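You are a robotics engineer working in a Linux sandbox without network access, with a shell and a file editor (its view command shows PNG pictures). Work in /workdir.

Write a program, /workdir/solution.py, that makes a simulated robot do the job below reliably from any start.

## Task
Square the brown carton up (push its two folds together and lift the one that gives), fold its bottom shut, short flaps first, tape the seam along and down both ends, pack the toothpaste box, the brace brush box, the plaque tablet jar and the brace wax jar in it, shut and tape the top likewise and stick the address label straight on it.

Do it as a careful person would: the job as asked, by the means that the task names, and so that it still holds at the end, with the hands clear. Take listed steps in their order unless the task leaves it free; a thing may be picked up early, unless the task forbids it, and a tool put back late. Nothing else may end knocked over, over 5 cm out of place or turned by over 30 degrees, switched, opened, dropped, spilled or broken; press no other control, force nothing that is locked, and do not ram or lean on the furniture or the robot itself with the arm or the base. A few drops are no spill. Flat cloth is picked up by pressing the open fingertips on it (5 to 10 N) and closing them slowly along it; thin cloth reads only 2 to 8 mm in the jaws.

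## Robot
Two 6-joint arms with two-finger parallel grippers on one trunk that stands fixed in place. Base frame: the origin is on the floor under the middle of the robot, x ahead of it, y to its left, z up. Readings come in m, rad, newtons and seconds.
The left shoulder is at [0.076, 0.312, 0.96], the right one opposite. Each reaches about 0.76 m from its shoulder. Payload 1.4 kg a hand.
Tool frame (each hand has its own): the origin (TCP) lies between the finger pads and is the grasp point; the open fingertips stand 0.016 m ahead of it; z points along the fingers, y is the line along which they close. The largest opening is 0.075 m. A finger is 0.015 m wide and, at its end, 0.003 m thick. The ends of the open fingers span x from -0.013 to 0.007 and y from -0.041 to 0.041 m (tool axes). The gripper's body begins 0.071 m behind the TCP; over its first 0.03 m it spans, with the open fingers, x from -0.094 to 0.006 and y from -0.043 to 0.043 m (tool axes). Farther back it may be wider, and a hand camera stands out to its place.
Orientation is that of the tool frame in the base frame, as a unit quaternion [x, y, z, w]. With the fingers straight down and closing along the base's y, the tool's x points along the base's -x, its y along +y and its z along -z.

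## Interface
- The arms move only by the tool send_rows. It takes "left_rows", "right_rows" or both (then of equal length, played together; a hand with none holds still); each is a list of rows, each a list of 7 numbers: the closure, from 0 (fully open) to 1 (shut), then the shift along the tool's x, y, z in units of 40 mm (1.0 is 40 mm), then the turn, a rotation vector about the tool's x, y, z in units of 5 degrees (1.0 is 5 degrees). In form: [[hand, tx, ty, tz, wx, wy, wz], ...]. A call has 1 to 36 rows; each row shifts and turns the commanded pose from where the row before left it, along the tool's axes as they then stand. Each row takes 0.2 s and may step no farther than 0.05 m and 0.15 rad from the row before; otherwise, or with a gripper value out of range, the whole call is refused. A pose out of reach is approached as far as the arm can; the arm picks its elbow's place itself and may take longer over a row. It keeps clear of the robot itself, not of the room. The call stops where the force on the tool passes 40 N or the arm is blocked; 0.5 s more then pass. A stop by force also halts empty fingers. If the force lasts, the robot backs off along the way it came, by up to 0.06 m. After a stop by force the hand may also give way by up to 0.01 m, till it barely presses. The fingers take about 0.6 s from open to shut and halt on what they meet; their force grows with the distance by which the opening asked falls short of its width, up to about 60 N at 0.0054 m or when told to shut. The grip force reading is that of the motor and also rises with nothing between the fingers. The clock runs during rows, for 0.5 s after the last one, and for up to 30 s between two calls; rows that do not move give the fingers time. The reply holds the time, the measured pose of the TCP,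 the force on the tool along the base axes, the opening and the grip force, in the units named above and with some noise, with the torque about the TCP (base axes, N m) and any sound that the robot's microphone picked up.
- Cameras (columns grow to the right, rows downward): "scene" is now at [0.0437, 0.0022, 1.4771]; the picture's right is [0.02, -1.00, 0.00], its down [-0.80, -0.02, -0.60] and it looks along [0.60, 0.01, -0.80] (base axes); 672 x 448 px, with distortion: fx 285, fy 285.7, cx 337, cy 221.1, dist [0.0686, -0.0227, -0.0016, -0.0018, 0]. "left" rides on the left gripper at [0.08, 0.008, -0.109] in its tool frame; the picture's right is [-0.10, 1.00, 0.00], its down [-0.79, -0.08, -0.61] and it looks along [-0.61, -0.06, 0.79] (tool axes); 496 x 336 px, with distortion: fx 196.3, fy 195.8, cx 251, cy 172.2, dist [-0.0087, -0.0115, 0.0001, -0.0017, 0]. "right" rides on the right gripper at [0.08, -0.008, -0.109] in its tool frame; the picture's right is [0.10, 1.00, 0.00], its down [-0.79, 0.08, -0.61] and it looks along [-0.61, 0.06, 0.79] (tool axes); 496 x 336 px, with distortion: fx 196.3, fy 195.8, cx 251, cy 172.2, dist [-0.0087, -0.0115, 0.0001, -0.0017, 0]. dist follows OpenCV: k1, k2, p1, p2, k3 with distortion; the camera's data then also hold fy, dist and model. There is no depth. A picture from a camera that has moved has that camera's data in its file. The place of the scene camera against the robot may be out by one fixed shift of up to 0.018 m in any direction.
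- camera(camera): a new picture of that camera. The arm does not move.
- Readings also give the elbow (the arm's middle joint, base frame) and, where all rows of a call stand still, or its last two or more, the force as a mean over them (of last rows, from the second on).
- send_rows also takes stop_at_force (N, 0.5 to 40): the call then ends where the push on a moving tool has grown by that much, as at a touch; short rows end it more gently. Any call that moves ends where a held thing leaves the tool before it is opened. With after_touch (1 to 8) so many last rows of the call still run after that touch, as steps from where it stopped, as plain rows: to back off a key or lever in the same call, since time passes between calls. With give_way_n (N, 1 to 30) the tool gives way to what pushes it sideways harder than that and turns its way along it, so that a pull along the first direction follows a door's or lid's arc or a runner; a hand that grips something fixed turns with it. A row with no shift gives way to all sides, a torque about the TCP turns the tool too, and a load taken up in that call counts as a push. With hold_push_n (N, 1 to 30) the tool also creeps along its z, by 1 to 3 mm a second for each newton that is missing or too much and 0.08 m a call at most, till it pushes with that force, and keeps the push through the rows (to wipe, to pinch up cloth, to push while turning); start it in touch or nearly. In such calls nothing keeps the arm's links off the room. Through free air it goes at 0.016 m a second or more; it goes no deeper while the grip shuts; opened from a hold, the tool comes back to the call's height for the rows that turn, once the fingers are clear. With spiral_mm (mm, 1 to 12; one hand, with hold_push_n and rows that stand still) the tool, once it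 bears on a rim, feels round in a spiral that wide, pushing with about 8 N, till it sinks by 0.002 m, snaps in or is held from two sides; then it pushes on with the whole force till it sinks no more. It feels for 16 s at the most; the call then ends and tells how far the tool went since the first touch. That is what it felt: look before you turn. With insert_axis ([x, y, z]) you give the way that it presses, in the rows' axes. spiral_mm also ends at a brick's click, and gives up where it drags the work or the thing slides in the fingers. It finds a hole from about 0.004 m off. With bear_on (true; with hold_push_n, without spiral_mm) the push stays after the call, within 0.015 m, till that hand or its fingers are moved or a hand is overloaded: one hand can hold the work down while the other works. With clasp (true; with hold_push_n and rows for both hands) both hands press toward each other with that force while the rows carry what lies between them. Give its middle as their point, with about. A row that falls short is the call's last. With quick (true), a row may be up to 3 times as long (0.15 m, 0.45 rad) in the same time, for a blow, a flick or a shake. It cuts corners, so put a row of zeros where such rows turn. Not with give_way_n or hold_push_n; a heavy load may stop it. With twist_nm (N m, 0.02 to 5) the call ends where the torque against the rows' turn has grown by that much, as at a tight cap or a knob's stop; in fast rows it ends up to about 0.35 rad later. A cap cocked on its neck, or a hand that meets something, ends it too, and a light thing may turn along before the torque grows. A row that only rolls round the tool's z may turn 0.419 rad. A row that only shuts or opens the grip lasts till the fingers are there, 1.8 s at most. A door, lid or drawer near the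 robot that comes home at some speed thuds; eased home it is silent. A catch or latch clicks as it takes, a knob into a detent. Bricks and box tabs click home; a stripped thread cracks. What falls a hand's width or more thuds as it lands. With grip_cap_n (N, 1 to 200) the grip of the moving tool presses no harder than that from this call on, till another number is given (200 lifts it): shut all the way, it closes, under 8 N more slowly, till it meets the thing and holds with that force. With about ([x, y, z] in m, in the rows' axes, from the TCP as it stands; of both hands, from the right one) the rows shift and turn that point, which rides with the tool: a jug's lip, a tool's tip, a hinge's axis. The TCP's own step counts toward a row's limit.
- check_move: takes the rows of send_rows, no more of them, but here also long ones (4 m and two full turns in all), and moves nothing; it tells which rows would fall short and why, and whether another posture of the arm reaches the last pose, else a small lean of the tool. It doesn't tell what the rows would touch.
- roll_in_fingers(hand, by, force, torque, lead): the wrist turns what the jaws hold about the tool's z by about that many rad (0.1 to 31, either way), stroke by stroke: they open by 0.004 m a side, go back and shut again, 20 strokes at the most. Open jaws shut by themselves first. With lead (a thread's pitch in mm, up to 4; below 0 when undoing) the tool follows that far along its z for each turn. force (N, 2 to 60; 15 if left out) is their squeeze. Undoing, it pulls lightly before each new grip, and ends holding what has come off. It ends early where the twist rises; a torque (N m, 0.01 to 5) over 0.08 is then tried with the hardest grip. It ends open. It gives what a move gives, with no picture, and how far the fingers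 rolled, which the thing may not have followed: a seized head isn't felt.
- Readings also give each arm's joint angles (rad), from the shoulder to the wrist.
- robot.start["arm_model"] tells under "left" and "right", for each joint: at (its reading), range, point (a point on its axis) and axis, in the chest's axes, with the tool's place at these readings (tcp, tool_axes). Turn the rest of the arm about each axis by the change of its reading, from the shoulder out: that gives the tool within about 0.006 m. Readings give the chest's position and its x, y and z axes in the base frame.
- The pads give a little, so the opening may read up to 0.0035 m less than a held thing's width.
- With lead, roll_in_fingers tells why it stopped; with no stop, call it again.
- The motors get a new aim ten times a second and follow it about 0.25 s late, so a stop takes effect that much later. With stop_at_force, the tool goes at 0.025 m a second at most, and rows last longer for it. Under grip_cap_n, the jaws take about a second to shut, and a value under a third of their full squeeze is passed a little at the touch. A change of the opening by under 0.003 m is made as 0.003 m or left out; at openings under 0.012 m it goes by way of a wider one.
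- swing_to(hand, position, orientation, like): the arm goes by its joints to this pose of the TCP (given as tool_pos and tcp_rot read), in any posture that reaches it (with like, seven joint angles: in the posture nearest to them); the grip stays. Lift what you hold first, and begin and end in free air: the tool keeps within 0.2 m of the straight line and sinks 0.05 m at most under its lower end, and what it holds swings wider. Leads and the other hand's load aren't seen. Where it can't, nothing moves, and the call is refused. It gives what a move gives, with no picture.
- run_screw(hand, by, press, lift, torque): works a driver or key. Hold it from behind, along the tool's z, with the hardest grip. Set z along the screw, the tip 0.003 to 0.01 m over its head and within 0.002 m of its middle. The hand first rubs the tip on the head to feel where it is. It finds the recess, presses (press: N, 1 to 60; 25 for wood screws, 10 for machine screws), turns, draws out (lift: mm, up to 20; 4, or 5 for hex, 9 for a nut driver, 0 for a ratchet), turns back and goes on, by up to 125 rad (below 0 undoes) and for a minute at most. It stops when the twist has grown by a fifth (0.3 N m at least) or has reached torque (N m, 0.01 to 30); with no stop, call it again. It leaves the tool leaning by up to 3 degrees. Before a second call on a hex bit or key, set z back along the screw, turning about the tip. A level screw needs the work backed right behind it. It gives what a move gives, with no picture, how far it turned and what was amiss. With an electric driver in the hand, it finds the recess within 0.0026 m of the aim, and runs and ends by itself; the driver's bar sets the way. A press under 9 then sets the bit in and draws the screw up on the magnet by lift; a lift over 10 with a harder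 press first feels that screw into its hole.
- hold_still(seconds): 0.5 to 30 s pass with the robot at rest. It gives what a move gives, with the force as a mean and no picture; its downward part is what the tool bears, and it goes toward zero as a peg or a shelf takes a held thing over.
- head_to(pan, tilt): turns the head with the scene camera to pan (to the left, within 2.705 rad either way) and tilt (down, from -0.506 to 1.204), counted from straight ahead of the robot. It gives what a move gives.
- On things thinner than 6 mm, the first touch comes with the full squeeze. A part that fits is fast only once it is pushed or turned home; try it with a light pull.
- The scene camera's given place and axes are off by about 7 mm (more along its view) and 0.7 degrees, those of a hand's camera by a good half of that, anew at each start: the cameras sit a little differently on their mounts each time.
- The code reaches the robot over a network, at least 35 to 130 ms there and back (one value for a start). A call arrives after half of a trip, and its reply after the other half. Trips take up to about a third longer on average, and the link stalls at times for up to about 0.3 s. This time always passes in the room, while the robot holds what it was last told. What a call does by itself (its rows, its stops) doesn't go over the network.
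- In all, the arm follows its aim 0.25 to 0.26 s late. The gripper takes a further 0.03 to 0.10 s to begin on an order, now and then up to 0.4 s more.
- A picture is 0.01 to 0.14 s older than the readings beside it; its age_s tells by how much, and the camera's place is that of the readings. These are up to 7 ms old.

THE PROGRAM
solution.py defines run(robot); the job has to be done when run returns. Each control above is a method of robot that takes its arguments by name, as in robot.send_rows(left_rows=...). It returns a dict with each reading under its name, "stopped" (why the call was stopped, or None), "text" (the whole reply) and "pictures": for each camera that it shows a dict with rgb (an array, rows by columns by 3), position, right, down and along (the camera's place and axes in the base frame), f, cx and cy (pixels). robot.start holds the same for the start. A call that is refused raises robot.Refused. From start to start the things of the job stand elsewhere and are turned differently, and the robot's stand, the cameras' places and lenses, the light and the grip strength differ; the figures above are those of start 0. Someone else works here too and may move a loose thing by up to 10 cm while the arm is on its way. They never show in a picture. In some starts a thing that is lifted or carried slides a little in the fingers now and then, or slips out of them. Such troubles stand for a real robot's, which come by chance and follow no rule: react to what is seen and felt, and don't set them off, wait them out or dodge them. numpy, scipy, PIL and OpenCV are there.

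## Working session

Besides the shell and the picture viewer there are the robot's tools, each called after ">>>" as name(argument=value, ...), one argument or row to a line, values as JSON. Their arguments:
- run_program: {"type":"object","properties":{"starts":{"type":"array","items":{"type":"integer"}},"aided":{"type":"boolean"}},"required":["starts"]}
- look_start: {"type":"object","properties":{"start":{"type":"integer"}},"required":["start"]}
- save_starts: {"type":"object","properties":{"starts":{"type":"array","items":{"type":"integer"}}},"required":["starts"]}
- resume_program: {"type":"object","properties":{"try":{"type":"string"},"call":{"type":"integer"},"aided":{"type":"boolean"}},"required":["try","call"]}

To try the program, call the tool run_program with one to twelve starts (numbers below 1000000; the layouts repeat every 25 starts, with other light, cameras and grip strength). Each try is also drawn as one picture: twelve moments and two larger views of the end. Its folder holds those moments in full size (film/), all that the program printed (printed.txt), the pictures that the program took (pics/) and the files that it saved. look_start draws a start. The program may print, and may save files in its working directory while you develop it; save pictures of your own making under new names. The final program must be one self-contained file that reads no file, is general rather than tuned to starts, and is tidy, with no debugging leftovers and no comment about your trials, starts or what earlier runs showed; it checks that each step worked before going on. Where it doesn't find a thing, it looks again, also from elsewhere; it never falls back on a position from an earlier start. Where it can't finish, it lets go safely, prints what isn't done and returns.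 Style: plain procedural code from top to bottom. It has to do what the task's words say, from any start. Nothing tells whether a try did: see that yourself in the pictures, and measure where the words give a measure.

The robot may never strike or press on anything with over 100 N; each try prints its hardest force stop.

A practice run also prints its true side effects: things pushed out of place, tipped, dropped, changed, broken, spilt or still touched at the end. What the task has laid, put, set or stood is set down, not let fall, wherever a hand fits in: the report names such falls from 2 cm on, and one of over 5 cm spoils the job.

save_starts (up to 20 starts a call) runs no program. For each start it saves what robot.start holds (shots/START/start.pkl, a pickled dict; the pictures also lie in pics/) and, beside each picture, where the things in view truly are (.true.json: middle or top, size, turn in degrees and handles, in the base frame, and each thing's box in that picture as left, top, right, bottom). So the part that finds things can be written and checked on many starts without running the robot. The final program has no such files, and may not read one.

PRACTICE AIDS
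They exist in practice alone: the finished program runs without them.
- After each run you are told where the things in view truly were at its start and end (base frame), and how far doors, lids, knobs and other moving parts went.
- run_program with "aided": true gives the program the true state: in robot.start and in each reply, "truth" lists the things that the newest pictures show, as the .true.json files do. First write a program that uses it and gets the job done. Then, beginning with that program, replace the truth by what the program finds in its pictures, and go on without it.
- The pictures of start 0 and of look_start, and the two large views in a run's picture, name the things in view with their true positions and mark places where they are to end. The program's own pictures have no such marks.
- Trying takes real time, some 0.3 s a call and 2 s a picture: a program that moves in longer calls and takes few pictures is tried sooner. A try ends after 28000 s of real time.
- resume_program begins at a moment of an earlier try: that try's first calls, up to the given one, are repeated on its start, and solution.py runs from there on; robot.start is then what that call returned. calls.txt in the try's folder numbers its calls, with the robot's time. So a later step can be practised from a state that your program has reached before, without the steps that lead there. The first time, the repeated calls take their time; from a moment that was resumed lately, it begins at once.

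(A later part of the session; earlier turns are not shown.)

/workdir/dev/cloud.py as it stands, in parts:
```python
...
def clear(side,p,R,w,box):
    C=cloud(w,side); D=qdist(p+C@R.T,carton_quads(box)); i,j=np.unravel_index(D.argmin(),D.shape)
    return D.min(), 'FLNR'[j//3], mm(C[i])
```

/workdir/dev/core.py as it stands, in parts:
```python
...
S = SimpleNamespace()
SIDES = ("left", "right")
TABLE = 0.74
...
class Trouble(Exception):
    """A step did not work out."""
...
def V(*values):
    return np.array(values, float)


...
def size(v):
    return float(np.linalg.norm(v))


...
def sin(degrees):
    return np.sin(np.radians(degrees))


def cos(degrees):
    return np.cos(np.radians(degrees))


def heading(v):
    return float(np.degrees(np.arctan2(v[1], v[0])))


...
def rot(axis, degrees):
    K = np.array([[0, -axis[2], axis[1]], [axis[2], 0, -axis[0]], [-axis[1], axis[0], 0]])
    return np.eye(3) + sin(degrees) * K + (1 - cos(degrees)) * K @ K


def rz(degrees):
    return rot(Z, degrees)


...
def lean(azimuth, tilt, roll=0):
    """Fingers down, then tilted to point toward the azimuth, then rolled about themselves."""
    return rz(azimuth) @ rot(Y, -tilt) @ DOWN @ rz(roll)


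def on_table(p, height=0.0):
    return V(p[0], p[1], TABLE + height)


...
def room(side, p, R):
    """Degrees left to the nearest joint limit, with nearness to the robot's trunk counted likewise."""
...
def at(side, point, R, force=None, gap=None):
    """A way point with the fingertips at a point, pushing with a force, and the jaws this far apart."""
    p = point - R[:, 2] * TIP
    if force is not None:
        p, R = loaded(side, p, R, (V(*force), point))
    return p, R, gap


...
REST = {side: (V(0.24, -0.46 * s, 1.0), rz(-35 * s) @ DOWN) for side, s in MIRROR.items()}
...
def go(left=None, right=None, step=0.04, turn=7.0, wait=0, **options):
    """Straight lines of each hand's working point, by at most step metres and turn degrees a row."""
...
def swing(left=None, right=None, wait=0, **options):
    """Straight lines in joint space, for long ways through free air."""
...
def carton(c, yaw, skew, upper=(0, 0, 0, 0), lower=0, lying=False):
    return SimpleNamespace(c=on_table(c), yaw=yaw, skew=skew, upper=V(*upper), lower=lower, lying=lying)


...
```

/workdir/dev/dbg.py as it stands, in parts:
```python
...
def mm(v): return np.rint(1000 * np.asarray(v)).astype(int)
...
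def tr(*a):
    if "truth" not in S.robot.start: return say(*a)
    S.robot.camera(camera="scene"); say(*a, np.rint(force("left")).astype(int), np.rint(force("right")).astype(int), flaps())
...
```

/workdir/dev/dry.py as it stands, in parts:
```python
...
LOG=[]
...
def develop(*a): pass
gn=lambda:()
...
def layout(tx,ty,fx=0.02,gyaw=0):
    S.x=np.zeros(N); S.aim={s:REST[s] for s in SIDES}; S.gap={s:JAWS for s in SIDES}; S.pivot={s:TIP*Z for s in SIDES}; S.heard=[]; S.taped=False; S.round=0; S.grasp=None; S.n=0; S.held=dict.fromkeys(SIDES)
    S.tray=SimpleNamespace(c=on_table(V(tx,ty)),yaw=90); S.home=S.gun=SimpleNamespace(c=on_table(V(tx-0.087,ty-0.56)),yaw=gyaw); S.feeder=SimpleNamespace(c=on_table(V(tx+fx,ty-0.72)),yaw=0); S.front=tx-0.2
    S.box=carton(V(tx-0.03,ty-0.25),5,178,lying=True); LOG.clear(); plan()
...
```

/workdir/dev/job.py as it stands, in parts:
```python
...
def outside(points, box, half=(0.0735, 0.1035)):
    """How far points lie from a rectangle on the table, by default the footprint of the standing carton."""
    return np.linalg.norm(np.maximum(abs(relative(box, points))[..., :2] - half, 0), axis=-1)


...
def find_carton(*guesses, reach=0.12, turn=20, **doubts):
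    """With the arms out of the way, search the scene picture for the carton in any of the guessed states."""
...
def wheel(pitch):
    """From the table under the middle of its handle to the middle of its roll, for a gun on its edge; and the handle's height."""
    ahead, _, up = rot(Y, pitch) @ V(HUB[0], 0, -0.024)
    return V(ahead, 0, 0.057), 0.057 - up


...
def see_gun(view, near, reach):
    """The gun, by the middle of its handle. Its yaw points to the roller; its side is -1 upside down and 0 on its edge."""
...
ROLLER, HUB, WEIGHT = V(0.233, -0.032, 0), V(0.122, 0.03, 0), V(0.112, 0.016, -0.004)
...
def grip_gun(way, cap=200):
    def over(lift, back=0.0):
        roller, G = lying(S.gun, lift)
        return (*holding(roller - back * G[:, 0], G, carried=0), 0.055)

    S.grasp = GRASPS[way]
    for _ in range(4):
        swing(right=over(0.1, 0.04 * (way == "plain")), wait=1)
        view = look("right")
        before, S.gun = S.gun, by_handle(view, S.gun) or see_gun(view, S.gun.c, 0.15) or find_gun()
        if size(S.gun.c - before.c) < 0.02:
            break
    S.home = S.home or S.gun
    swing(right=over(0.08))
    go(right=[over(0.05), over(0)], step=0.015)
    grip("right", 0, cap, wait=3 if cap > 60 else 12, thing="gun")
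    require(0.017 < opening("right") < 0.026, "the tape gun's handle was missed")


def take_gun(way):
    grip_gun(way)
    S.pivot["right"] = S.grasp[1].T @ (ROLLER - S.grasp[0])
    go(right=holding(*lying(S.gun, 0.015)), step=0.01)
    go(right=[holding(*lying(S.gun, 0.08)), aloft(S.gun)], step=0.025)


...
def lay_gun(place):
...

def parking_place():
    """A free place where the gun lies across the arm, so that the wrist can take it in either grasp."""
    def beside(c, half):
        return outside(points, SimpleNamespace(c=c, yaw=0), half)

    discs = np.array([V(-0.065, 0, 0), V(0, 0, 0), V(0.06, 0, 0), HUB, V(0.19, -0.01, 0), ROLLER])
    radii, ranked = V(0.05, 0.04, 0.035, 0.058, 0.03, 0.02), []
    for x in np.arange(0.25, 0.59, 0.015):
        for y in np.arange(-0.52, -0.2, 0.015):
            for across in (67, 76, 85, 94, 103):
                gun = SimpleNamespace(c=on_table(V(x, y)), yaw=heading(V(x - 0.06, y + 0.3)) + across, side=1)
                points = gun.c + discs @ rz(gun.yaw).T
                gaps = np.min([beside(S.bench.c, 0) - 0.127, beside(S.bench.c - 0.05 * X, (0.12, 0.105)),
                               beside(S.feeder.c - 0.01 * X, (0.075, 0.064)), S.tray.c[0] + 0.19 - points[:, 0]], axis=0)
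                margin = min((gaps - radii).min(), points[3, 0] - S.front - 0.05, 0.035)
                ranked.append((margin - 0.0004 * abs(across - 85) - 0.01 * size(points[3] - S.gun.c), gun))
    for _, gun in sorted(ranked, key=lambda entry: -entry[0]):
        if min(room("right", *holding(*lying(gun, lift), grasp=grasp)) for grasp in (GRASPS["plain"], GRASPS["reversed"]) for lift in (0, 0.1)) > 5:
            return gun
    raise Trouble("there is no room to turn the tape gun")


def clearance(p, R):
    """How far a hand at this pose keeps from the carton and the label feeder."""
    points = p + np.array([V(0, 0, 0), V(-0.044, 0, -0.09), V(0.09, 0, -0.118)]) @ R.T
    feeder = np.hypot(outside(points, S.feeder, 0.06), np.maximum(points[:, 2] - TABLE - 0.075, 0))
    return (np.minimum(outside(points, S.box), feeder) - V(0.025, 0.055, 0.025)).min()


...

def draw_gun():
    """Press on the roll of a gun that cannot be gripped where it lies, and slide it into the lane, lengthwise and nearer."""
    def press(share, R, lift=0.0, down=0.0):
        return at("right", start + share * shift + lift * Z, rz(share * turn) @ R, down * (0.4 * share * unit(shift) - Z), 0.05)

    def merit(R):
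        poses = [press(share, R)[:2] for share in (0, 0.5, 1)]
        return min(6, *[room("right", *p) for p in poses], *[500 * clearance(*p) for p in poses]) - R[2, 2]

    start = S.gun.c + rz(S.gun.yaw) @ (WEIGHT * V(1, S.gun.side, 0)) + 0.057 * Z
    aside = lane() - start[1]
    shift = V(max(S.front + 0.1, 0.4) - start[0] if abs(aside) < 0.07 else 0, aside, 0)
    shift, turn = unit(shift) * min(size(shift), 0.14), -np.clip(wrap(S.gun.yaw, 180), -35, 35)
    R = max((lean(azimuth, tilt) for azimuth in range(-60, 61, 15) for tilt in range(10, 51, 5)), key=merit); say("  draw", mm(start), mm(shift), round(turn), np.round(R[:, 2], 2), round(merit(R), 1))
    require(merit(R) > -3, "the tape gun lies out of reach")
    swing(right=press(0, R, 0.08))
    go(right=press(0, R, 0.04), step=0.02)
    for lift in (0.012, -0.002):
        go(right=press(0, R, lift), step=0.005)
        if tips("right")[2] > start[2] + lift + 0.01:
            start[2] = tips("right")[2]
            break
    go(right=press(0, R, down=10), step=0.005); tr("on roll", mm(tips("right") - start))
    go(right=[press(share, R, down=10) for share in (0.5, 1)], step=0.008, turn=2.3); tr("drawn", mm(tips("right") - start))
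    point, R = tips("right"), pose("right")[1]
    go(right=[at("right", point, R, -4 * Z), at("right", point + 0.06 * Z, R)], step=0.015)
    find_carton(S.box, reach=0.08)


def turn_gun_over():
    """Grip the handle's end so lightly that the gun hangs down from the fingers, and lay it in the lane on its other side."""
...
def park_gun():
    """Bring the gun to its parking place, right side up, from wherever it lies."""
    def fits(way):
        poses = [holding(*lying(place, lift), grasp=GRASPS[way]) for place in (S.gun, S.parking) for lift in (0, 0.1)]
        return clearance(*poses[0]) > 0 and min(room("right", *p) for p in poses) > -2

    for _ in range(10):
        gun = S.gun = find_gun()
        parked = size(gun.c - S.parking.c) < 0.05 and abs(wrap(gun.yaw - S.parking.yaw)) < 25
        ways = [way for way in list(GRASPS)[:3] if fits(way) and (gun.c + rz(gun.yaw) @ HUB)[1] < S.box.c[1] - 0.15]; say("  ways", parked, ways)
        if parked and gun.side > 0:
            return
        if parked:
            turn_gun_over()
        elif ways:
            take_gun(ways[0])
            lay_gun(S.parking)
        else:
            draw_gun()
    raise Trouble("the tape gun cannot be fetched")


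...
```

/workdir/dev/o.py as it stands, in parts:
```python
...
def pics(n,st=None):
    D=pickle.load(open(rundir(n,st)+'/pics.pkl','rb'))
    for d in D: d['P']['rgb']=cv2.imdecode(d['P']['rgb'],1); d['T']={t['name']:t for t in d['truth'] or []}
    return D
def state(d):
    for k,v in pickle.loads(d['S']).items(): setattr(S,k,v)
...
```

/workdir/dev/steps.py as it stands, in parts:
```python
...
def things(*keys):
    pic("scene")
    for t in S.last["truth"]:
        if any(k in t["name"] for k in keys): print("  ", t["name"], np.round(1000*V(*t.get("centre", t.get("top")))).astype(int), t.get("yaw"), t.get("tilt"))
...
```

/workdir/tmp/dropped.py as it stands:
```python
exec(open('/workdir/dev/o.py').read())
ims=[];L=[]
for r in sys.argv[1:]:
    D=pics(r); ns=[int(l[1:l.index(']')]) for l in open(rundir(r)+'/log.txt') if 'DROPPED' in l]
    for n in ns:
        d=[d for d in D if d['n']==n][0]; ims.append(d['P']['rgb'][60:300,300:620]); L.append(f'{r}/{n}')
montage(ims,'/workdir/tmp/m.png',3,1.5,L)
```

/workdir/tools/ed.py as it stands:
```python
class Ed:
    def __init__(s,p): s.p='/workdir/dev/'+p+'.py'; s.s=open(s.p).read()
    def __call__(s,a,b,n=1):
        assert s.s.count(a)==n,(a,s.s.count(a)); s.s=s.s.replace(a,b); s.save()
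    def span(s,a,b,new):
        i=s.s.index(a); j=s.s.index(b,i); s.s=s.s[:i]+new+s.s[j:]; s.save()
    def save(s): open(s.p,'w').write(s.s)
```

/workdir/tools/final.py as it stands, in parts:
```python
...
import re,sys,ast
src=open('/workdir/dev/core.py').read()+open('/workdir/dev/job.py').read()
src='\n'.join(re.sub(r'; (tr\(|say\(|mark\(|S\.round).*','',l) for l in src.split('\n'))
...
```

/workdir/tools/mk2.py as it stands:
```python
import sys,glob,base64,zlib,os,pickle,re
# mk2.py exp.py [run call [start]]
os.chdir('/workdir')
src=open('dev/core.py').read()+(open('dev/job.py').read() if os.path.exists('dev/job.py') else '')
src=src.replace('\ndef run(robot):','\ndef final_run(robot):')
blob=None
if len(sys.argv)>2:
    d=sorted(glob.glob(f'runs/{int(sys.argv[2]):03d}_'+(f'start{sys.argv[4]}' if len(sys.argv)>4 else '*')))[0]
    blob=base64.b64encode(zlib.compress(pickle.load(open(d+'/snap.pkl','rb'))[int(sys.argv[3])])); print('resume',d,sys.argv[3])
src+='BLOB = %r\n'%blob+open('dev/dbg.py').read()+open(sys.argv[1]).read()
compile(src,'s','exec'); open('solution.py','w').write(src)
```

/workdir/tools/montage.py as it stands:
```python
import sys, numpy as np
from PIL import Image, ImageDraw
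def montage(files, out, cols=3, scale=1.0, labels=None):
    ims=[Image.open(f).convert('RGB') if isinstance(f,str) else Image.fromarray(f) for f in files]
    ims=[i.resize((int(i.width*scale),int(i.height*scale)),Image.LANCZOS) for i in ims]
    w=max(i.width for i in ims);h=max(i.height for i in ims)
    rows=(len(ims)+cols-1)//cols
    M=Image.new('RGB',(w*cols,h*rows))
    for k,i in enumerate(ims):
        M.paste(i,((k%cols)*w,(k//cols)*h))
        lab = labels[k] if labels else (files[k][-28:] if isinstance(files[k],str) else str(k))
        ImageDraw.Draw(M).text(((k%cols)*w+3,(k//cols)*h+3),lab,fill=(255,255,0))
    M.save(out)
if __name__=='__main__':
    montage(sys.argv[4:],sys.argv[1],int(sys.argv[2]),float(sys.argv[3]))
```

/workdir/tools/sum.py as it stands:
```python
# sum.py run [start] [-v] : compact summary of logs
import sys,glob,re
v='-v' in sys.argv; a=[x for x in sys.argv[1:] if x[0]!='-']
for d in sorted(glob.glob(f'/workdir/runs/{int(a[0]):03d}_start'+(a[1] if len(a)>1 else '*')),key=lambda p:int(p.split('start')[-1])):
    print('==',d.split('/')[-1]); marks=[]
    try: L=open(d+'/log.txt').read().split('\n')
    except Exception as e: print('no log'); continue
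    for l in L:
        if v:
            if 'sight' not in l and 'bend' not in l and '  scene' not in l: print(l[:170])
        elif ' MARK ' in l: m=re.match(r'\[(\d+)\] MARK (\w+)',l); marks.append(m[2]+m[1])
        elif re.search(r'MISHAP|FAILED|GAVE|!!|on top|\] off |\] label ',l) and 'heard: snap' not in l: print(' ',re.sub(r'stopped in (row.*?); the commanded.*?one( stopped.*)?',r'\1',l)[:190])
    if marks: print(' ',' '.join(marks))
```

View /workdir/tmp/m.png

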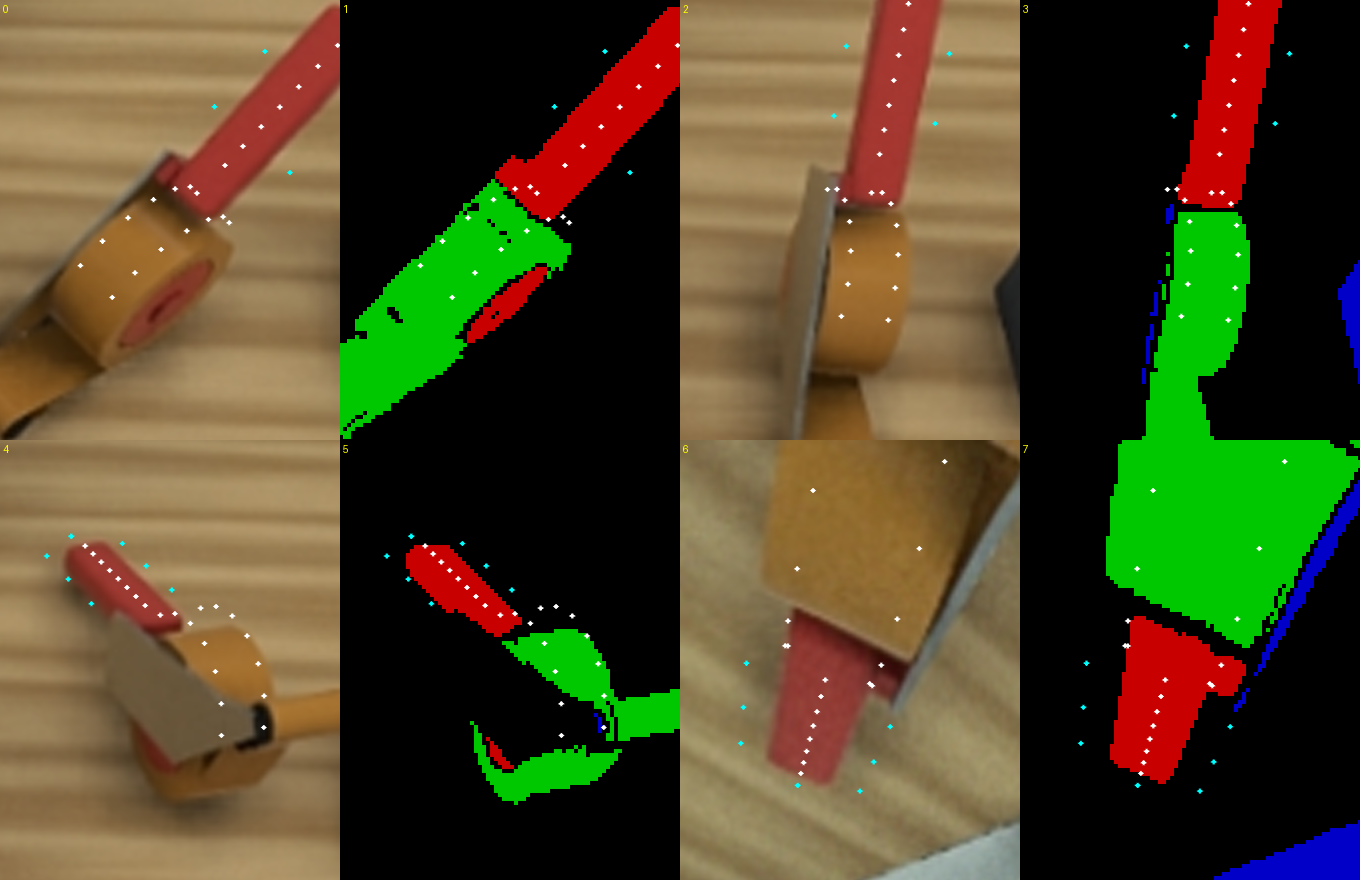

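```bash
cd /workdir && python3 - <<'E'
import sys; sys.path.insert(0,'tools')
from ed import Ed
e=Ed('job')
e('''        handle, around = ((points - 0.036 * Z) @ rot(Y, pitch).T + height * Z for points in (handle, around))
        tread = [middle + V(0.057 * sin(a), y, 0.057 * cos(a)) for a in range(-60, 61, 20) for y in (-0.014, 0.014)]
        head = [(tread, "orange", 1), (tread, "red", -1)]
''','''        roller = [V(ROLLER[0], y, 0.07) for y in (-0.012, 0, 0.012)]
        handle, around, roller = ((points - 0.038 * Z) @ rot(Y, pitch).T + height * Z for points in (handle, around, roller))
        tread = [middle + V(0.04 * sin(a), y, 0.04 * cos(a)) for a in range(-60, 61, 20) for y in (0, 0.015)]
        head = [(tread, "orange", 0.75), (tread, "red", -1), (roller, "orange", 0.35)]
''')
e("return V(ahead, 0, 0.057), 0.057 - up","return V(ahead, 0, 0.055), 0.055 - up")
E
cat > tmp/a.py <<'E'
exec(open('/workdir/dev/o.py').read())
out=[]
def say(*a): out.append(a)
def test(run,st,sel):
    for d in pics(run,st):
        t=d['T'].get('red tape gun')
        if not t or not sel(d): continue
        state(d)
        if S.held['right'] or d['name']=='left' or not S.tint.get(d['name'],np.zeros(0)).size: continue
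        v=develop(d['name'],d['P']); t0=time.time(); g=see_gun(v,V(.55,-.2),.45) if d['name']=='scene' else see_gun(v,V(*t['centre']),.2)
        h=V(*t['handles'][0]); print(run,d['n'],d['name'],'true',mm(h-TABLE*Z),t['yaw'],t['tilt'],'|',*(out[-1][2] or ()),[float(x) for x in out[-1][3]],round(time.time()-t0,1))
test(116,21,lambda d:d['n'] in(205,207,218,231,349,371,382,384,386,388))
test(103,None,lambda d:d['n']%7==0)
E
python3 tmp/a.py
```

```text
116 205 scene true [ 340 -422   29] 53.0 0 | [ 332 -414] 48 1 0 [2.25, 1.5, 1.64, 1.59] 0.7
116 207 right true [ 340 -422   29] 53.0 0 | [ 332 -418] 48 1 0 [2.12, 1.5, 1.32, 0.77] 0.5
116 218 scene true [ 548 -310  168] 125.0 90 | [ 536 -309] 120 0 48 [1.69, 1.38, 1.92, 2.1] 0.7
116 231 scene true [ 594 -305  168] 175.0 90 | [ 583 -304] -180 0 48 [1.62, 1.38, 1.85, 2.1] 0.7
116 349 scene true [ 608 -317  168] 176.0 90 | [ 597 -316] -180 0 48 [1.62, 1.31, 1.85, 2.1] 0.8
116 371 scene true [ 670 -320  133] 179.0 90 | [ 626 -308] -165 0 48 [1.62, 1.38, 1.8, 1.86] 0.7
116 382 scene true [ 518 -314  168] 180.0 90 | [ 505 -320] -180 0 48 [1.62, 1.56, 1.85, 2.1] 0.7
116 384 right true [ 680 -263   34] -167.0 90 | [ 667 -258] -165 0 -21 [1.5, 1.12, 1.92, 0.0] 0.2
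116 386 scene true [ 681 -263   32] -167.0 90 | [ 672 -263] -162 0 -21 [1.5, 1.5, 2.05, 1.53] 0.3
116 388 right true [ 681 -263   32] -167.0 90 | [ 674 -262] -177 0 -21 [1.19, 1.5, 1.7, 1.16] 0.2
103 252 scene true [ 362 -457   29] 56.0 0 | [ 363 -445] 51 1 0 [2.25, 1.5, 1.64, 1.58] 0.7
103 322 scene true [ 358 -469   21] 60.0 175 | [ 366 -456] 60 -1 0 [1.38, 2.12, 1.38, 1.66] 0.4
103 329 scene true [ 354 -467   21] 59.0 175 | [ 360 -455] 60 -1 0 [1.38, 2.12, 1.32, 1.6] 0.4
```

```bash
cd /workdir && python3 - <<'E'
import sys; sys.path.insert(0,'tools')
from ed import Ed
e=Ed('job')
def between(a,b,new):
    s=open('dev/job.py').read(); i=s.index(a); j=s.index(b,i); e(s[i:j],new)
between('def parking_place():','    for _, gun in sorted(ranked','''def leeway(gun):
    """How far the parts of a gun lying like this keep from the carton's places, the label feeder and the table's front edge."""
    def beside(c, half):
        return outside(points, SimpleNamespace(c=c, yaw=0), half)

    discs = np.array([V(-0.065, 0, 0), V(0, 0, 0), V(0.06, 0, 0), HUB, V(0.19, -0.01, 0), ROLLER])
    points = gun.c + discs * V(1, gun.side, 1) @ rz(gun.yaw).T
    gaps = np.array([beside(S.bench.c, 0) - 0.127, beside(S.bench.c - 0.05 * X, (0.12, 0.105)),
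                     beside(S.feeder.c - 0.01 * X, (0.075, 0.064)), S.tray.c[0] + 0.19 - points[:, 0]])
    return np.r_[(gaps - V(0.05, 0.04, 0.035, 0.058, 0.03, 0.02)).min(1), points[3, 0] - S.front - 0.05]


def parking_place():
    """A free place where the gun lies across the arm, so that the wrist can take it in either grasp."""
    ranked = []
    for x in np.arange(0.25, 0.59, 0.015):
        for y in np.arange(-0.52, -0.2, 0.015):
            for across in (67, 76, 85, 94, 103):
                gun = SimpleNamespace(c=on_table(V(x, y)), yaw=heading(V(x - 0.06, y + 0.3)) + across, side=1)
                way = size(gun.c + rz(gun.yaw) @ HUB - S.gun.c)
                ranked.append((min(leeway(gun).min(), 0.035) - 0.0004 * abs(across - 85) - 0.01 * way, gun))
''')
e('''def draw_gun():
''','''def easiest(poses, pointing):
    """The lean of the right hand, as near a direction as may be, for which these poses keep clear of its limits and of things."""
    def merit(R):
        return min(6, *[min(room("right", *p[:2]), 500 * clearance(*p[:2])) for p in poses(R)]) + R[:, 2] @ pointing

    R = max((lean(azimuth, tilt) for azimuth in range(-60, 61, 15) for tilt in range(10, 71, 5)), key=merit); say("  lean", np.round(R[:, 2], 2), round(merit(R), 1))
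    require(merit(R) > -3, "the tape gun lies out of reach")
    return R


def topple_gun():
    """Push a gun that stands on its edge over by the top of its roll, to the side that has more room."""
    def merit(side):
        fallen = SimpleNamespace(c=S.gun.c - side * (height + 0.027) * G[:, 1], yaw=S.gun.yaw + side * S.gun.pitch, side=side)
        return np.minimum(leeway(fallen), 0) @ V(1, 0, 3, 0.5, 3) + 0.01 * side

    def sweep(R):
        stages = (-0.065, 0.2), (-0.065, 0.03), (0.05, 0.035), (0.03, 0.2)
        return [at("right", S.gun.c + G @ middle + along * way + lift * Z, R, gap=0) for along, lift in stages]

    G, (middle, height) = rz(S.gun.yaw), wheel(S.gun.pitch)
    way = -max((1, -1), key=merit) * G[:, 1]; say("  topple", mm(S.gun.c + G @ middle), np.round(way, 2), round(merit(1), 3), round(merit(-1), 3))
    above, beside, beyond, off = sweep(easiest(sweep, 0.6 * way - 0.4 * G[:, 0] - Z))
    swing(right=above)
    go(right=beside, step=0.025)
    go(right=beyond, step=0.006); tr("toppled", *gn())
    go(right=off)


def draw_gun():
''')
between('''    def merit(R):
        poses = [press(share''','''    start = S.gun.c + rz(S.gun.yaw) @ (WEIGHT''','')
between('''    R = max((lean(azimuth, tilt) for azimuth in range(-60, 61, 15) for tilt in range(10, 51, 5))''','''    swing(right=press(0, R, 0.08))''','''    R = easiest(lambda R: [press(share, R) for share in (0, 0.5, 1)], -Z); say("  draw", mm(start), mm(shift), round(turn))
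''')
e('''    go(right=[at("right", point, R, -4 * Z), at("right", point + 0.06 * Z, R)], step=0.015)
    find_carton(S.box, reach=0.08)
''','''    go(right=[at("right", point, R, -4 * Z), at("right", point + 0.06 * Z, R)], step=0.015)
''')
e('''        if parked:
            turn_gun_over()
        elif ways:
            take_gun(ways[0])
            lay_gun(S.parking)
        else:
            draw_gun()
''','''        if parked and gun.side < 0:
            turn_gun_over()
        elif ways and gun.side:
            take_gun(ways[0])
            lay_gun(S.parking)
        else:
            (draw_gun if gun.side else topple_gun)()
            find_carton(S.box, reach=0.08)
''')
e('''        if size(S.gun.c - before.c) < 0.02:
            break
''','''        require(S.gun.side == before.side, "the tape gun does not lie as it seemed to")
        if size(S.gun.c - before.c) < 0.02:
            break
''')
E
cat > tmp/a.py <<'E'
exec(open('/workdir/dev/dry.py').read())
def require(c,w):
    if not c: raise Trouble(w)
for tx,ty in ((.41,.19),(.51,.24),(.56,.34)):
    layout(tx,ty); print(tx,ty,'park',mm(S.parking.c),round(S.parking.yaw)); S.box=carton(S.bench.c,54,90,upper=(50,90,50,90))
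    for x in np.arange(.85,.29,-.05):
        row=''
        for y in np.arange(.1,-.62,-.04):
            S.gun=SimpleNamespace(c=on_table(V(x,y))-V(*WEIGHT[:2],0),yaw=0,side=1)
            if outside(on_table(V(x,y)),S.box)<.05: row+='B'; continue
            if outside(on_table(V(x,y)),S.feeder,.06)<.05: row+='F'; continue
            try: LOG.clear(); S.aim={s:REST[s] for s in SIDES}; draw_gun(); row+='.'
            except Trouble: row+='x'
        print(f'{x:.2f}',row)
E
python3 tmp/a.py
```

```text
0.41 0.19 park [ 265 -445  740] 50
0.85 xxxxxxxxxxxxxxxxxx
0.80 xxxxxx.........xxx
0.75 xxx...............
0.70 xx................
0.65 xx.x..............
0.60 xxxBBB............
0.55 xxBBBBBB..........
0.50 xxBBBBBBB.....FFFF
0.45 xBBBBBBB.....FFFFF
0.40 BBBBBBB......FFFFF
0.35 xxBBBB........FFFF
0.30 ...BBB............
0.51 0.24 park [ 370 -415  740] 65
0.85 xxxxxxxxxxxxxxxxxx
0.80 xxxxxx.........xxx
0.75 xxx...............
0.70 x.................
0.65 xxx...............
0.60 xxBBB.......FFFFFF
0.55 xBBBBBB.....FFFFFF
0.50 BBBBBBB.....FFFFFF
0.45 BBBBBBB.....FFFFFF
0.40 BBBBBB............
0.35 .BBBB.............
0.30 ..BB..............
0.56 0.34 park [ 400 -355  740] 58
0.85 xxxxxxxxxxxxxxxxxx
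0.80 xxxxxx......xxxxxx
0.75 xxx..........xxxxx
0.70 x..............xx.
0.65 xx........FFFFFxxx
0.60 xBBB......FFFFFxxx
0.55 BBBBBB....FFFFFxxx
0.50 BBBBBBB...FFFFF...
0.45 BBBBBB............
0.40 BBBBB.............
0.35 BBBB..............
0.30 ..B...............
```

```bash
cd /workdir && python3 tools/mk2.py dev/eg.py 110 204 21
```

```text
resume runs/110_start21 204
```

>>> resume_program(
  try="110_start21",
  call=204,
  aided=true,
)

```text
start 21: the program ran to its end; ended at 984 s after 324 calls; force stops 0; side effects: none; picture: runs/117_start21/film.png
truly, at the start (base frame, m): brown carton middle [0.479, -0.009, 0.742], turned -76.0 degrees; toothpaste box middle [0.607, 0.251, 0.759], turned -89.0 degrees; brown carton inside top [0.436, -0.02, 0.813], turned -76.0 degrees; brace brush box middle [0.524, 0.25, 0.755], turned -89.0 degrees; plaque tablet jar middle [0.428, 0.288, 0.764], turned -89.0 degrees; brace wax jar middle [0.43, 0.21, 0.76], turned -89.0 degrees; address label middle [0.476, -0.485, 0.815], turned -92.0 degrees; folded teal t-shirt middle [0.494, 0.482, 0.792], turned -90.0 degrees; folded teal t-shirt middle [0.495, 0.483, 0.771], turned -89.0 degrees; brown carton back bottom flap middle [0.43, -0.166, 0.751], turned to 0.0 degrees (shut 90.0, open 0.0); folded teal t-shirt middle [0.499, 0.476, 0.75], turned -91.0 degrees; brown carton front bottom flap middle [0.395, -0.031, 0.742], turned to 0.0 degrees (shut 90.0, open 0.0); brown carton left bottom flap middle [0.392, -0.001, 0.748], turned to 0.0 degrees (shut 90.0, open 0.0); brown carton back wall middle [0.513, -0.145, 0.751], turned to 178.0 degrees (shut 90.0, open 0.0); brown carton left wall middle [0.471, 0.02, 0.748], turned to 2.0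 degrees (shut 90.0, open 0.0); brown carton back top flap middle [0.597, -0.124, 0.751], turned to 0.0 degrees (shut 90.0, open 0.0)
truly, at the end (base frame, m): brown carton middle [0.431, -0.053, 0.861], turned -33.0 degrees; toothpaste box middle [0.607, 0.251, 0.759], turned -89.0 degrees; brace brush box middle [0.524, 0.25, 0.755], turned -89.0 degrees; plaque tablet jar middle [0.428, 0.288, 0.764], turned -89.0 degrees; brace wax jar middle [0.43, 0.21, 0.76], turned -89.0 degrees; address label middle [0.476, -0.485, 0.815], turned -92.0 degrees; folded teal t-shirt middle [0.494, 0.482, 0.792], turned -90.0 degrees; folded teal t-shirt middle [0.495, 0.483, 0.771], turned -89.0 degrees; label feeder middle [0.507, -0.486, 0.777], turned -92.0 degrees; folded teal t-shirt middle [0.499, 0.476, 0.75], turned -91.0 degrees; white goods tray middle [0.509, 0.249, 0.745], turned -89.0 degrees; brown carton left wall middle [0.388, 0.061, 0.861], turned to 87.2 degrees (shut 90.0, open 0.0)
truly, parts that move: brown carton back bottom flap turns from 90 (shut) to 0 (open) degrees: 0 at the start, 0 to 48.8 on the way, 48.8 at the end; brown carton front bottom flap turns from 90 (shut) to 0 (open) degrees: 0 at the start, 0 to 53.2 on the way, 53.1 at the end; brown carton left bottom flap turns from 90 (shut) to 0 (open) degrees: 0 at the start, 0 to 91.3 on the way, 91.3 at the end; brown carton back wall turns from 90 (shut) to 0 (open) degrees: 178 at the start, 92.8 to 178 on the way, 92.8 at the end; brown carton left wall turns from 90 (shut) to 0 (open) degrees: 2 at the start, 2 to 87.2 on the way, 87.2 at the end; brown carton back top flap turns from 90 (shut) to 0 (open) degrees: 0 at the start, 0 to 1 on the way, 1 at the end; brown carton front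 top flap turns from 90 (shut) to 0 (open) degrees: -1 at the start, -1 to -1 on the way, -1 at the end; brown carton right wall turns from 90 (shut) to 0 (open) degrees: 87.2 at the start, 87.2 to 87.2 on the way, 87.2 at the end
[528] FAILED Trouble('the tape gun lies out of reach') ['main:2040', 'drops:2039', 'drop_test:2034', 'attempt:1870', 'park_gun:1020', 'topple_gun:948', 'easiest:932', 'require:30']
```

```bash
cd /workdir && cat > tmp/dl.sh <<'E'
python3 tools/sum.py $1 -v | grep -v "ways\|MARK\|then\|lean\|on roll" | sed 's/np.float64//g; s/ \(BBF\|FBF\|LBF\|LW\|RBF\)=[0-9]*//g; s/\[ */[/g; s/  */ /g' | cut -c1-135 | awk '{k=$0; sub(/^\[[0-9]*\]/,"",k); if(!(k in s)) print; s[k]=1}'
E
bash tmp/dl.sh 117; python3 tmp/dropped.py 117
```

```text
== 117_start21
[205] gun scene (array([332, -414]), 48, 1, 0) [(2.25), (1.5), (1.64), (1.59)]
[218] DROPPED out 0.5 [514 -277 827] 138.0 90 [0.671, 0.983] [550 -310 908] |[430 -57 861] -34 90
[219] gun scene (array([535, -312]), 132, 0, 48) [(1.69), (1.5), (1.85), (2.1)]
[219] topple [492 -265 795] [0.74 0.67 -0. ] -0.041 -0.062
[223] toppled [515 -235 843] 0.0 41 [571 -242 827] 115.0 90 [0.671, 0.983] [592 -287 908] [0 0 -1] [-2 0 -1] |[432 -54 861] -33 90
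[227] gun scene (array([582, -290]), 111, 0, 48) [(1.75), (1.38), (1.88), (2.1)]
[227] topple [559 -230 795] [-0.93 -0.36 0. ] -0.087 -0.028
[231] toppled [498 -245 841] 0.0 41 [437 -309 767] 78.0 176 [0.728, 0.807] [401 -397 761] [0 0 0] [2 0 -1] |[432 -54 861] -33 90
[235] gun scene (array([384, -384]), 72, -1, 0) [(1.38), (2.12), (1.3), (1.55)]
[249] gun scene (array([332, -412]), 51, -1, 0) [(1.38), (2.06), (1.53), (1.67)]
[256] raised [325 -419 1014] 22.0 14 [386 -372 879] 55.0 122 [0.732, 1.026] [344 -402 959] [-1 0 0] [-2 1 -4] |[432 -54 861] -33 90
[258] hangs [333 -406 1053] 22.0 14 [376 -402 903] 40.0 104 [0.744, 1.063] [345 -406 993] [0 0 0] [2 -1 -2] |[432 -54 861] -33 90
[261] turned [424 -282 1066] 21.7 52 [460 -264 916] -3.0 84 [0.76, 1.072] [450 -281 1009] [0 0 0] [-3 -1 -6] |[432 -54 861] -33 90
[264] low [379 -283 809] 22.0 53 [546 -266 790] 0.0 9 [0.736, 0.844] [454 -283 805] [0 0 0] [0 0 0] |[432 -54 861] -33 90
[267] laid [352 -282 767] 22.0 11 [521 -266 769] 0.0 0 [0.74, 0.798] [427 -282 769] [0 0 0] [-1 1 2] |[432 -54 861] -33 90
[271] gun scene (array([424, -275]), -6, 1, 0) [(2.25), (1.5), (1.36), (1.6)]
[285] gun scene (array([332, -414]), 48, 1, 0) [(2.25), (1.38), (1.64), (1.59)]
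[286] PARKED [383 -337 769] 53.0 0 [0.74, 0.798] [341 -422 769] |[432 -54 861] -33 90
[306] DROPPED back 0.4 [485 -252 827] 119.0 90 [0.671, 0.983] [509 -295 908] |[432 -54 861] -33 90
[307] gun scene (array([496, -291]), 114, 0, 48) [(1.69), (1.12), (1.87), (2.1)]
[307] topple [470 -232 795] [-0.91 -0.41 0. ] -0.07 -0.01
[311] toppled [420 -244 847] 0.0 41 [447 -288 827] 155.0 90 [0.671, 0.983] [492 -309 908] [1 -1 0] [2 2 0] |[432 -54 861] -33 90
[315] gun scene (array([478, -317]), 150, 0, 48) [(1.62), (1.5), (1.85), (2.1)]
[315] topple [423 -285 795] [0.5 0.87 -0. ] 0.01 -0.089
[319] toppled [432 -247 842] 0.0 41 [484 -240 827] 124.0 90 [0.671, 0.983] [512 -281 908] [0 0 1] [0 0 2] |[432 -54 861] -33 90
[323] gun scene (array([501, -283]), 117, 0, 48) [(1.62), (1.12), (1.85), (2.1)]
[323] topple [472 -226 795] [-0.89 -0.45 0. ] -0.076 -0.01
[327] toppled [424 -240 849] 0.0 41 [443 -283 827] 149.0 90 [0.671, 0.983] [485 -308 908] [0 1 0] [2 1 0] |[432 -54 861] -33 90
[331] gun scene (array([469, -312]), 144, 0, 48) [(1.5), (1.38), (1.85), (2.1)]
[331] topple [417 -275 795] [0.59 0.81 -0. ] 0.007 -0.01
[335] toppled [429 -239 843] 0.0 41 [482 -241 827] 113.0 90 [0.671, 0.983] [501 -286 908] [1 0 0] [-2 0 1] |[432 -54 861] -33 90
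[339] gun scene (array([492, -282]), 108, 0, 48) [(1.69), (1.25), (1.85), (2.1)]
[339] topple [472 -222 795] [-0.95 -0.31 0. ] -0.082 -0.017
[343] toppled [414 -234 846] 0.0 41 [350 -315 767] 86.0 176 [0.726, 0.808] [327 -407 761] [0 -2 0] [1 1 -1] |[432 -54 861] -33
[347] gun scene (array([321, -400]), 87, -1, 0) [(1.0), (2.06), (1.23), (1.25)]
[361] gun scene (array([325, -407]), 48, -1, 0) [(1.38), (2.06), (1.42), (1.67)]
[368] raised [320 -420 1016] 22.0 12 [382 -373 879] 55.0 122 [0.732, 1.025] [339 -403 958] [0 0 0] [0 1 -3] |[432 -54 861] -33 90
[370] hangs [328 -408 1055] 22.0 12 [366 -410 900] 36.0 100 [0.741, 1.06] [338 -410 991] [0 0 0] [-1 0 -5] |[432 -54 861] -33 90
[373] turned [424 -284 1068] 21.7 52 [470 -267 916] -2.0 80 [0.759, 1.072] [453 -284 1008] [1 0 0] [3 0 -2] |[432 -54 861] -33 90
[376] low [375 -285 811] 21.7 53 [543 -266 790] 0.0 9 [0.737, 0.843] [450 -284 805] [0 -1 0] [-2 0 2] |[432 -54 861] -33 90
[379] laid [352 -285 769] 22.0 11 [521 -267 769] 0.0 0 [0.74, 0.798] [428 -284 769] [1 1 0] [-1 -1 1] |[432 -54 861] -33 90
[383] gun scene (array([429, -276]), -6, 1, 0) [(2.25), (1.5), (1.39), (1.6)]
[397] gun scene (array([332, -414]), 48, 1, 0) [(2.25), (1.5), (1.59), (1.58)]
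[398] PARKED [382 -338 769] 53.0 0 [0.74, 0.798] [340 -423 769] |[432 -54 861] -33 90
[417] DROPPED out 0.8 [568 -240 789] 143.0 90 [0.676, 0.903] [643 -296 772] |[432 -54 861] -33 90
[418] gun scene (array([624, -297]), 138, 0, -21) [(1.5), (1.0), (2.1), (1.32)]
[418] topple [533 -215 795] [-0.67 -0.74 0. ] -0.039 -0.013
[422] toppled [487 -251 846] 0.0 41 [504 -363 767] 178.0 174 [0.725, 0.81] [596 -383 761] [1 0 0] [0 0 -1] |[432 -54 861] -33 90
[426] gun scene (array([577, -376]), -180, -1, 0) [(1.28), (2.12), (1.36), (1.51)]
[428] gun right (array([591, -386]), 168, -1, 0) [(0.88), (1.25), (1.0), 0]
[430] gun scene (array([577, -387]), 177, -1, 0) [(1.31), (2.12), (1.36), (1.59)]
[442] gun scene (array([332, -412]), 54, -1, 0) [(1.38), (2.06), (1.59), (1.78)]
[449] raised [323 -422 1017] 22.0 15 [382 -376 879] 57.0 122 [0.732, 1.026] [340 -407 958] [0 0 0] [-1 0 -3] |[432 -54 861] -33 90
[451] hangs [330 -409 1055] 22.0 14 [372 -404 902] 43.0 104 [0.743, 1.061] [340 -410 992] [0 0 0] [-1 0 -5] |[432 -54 861] -33 90
[454] turned [424 -286 1070] 21.7 52 [462 -268 917] -1.0 84 [0.761, 1.073] [453 -286 1010] [0 -1 0] [-2 -1 -5] |[432 -54 861] -33 90
[457] low [371 -287 808] 21.7 53 [541 -268 790] 0.0 9 [0.737, 0.843] [449 -285 805] [0 0 0] [-1 0 1] |[432 -54 861] -33 90
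[460] laid [351 -287 769] 22.0 11 [523 -268 770] 0.0 1 [0.739, 0.801] [429 -285 771] [0 0 0] [1 0 0] |[432 -54 861] -33 90
[464] gun scene (array([429, -279]), -6, 1, 0) [(2.25), (1.5), (1.45), (1.61)]
[478] gun scene (array([332, -414]), 48, 1, 0) [(2.25), (1.5), (1.58), (1.48)]
[479] PARKED [382 -339 769] 54.0 0 [0.74, 0.798] [340 -424 769] |[432 -54 861] -33 90
[494] !! heard: thud
[499] DROPPED near 0.6 [589 -198 943] 137.0 90 [0.788, 1.098] [576 -190 1037] |[431 -53 861] -33 90
[500] gun scene (array([906, -355]), 153, 0, -21) [(1.25), (1.5), (1.98), (1.85)]
[500] topple [796 -300 795] [0.45 0.89 -0. ] -0.159 -0.162
[500] MISHAP the tape gun lies out of reach park_gun:1020 topple_gun:948 easiest:932
[509] gun scene (array([906, -355]), 153, 0, -21) [(1.25), (1.38), (1.98), (1.85)]
[518] gun scene (array([906, -358]), 153, 0, -21) [(1.25), (1.38), (1.98), (1.85)]
[518] topple [796 -302 795] [0.45 0.89 -0. ] -0.159 -0.162
[527] gun scene (array([906, -358]), 150, 0, -21) [(1.25), (1.38), (1.98), (1.85)]
[527] topple [799 -296 795] [0.5 0.87 -0. ] -0.159 -0.161
[528] FAILED Trouble('the tape gun lies out of reach') ['main:2040', 'drops:2039', 'drop_test:2034', 'attempt:1870', 'park_gun:1020', '
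```

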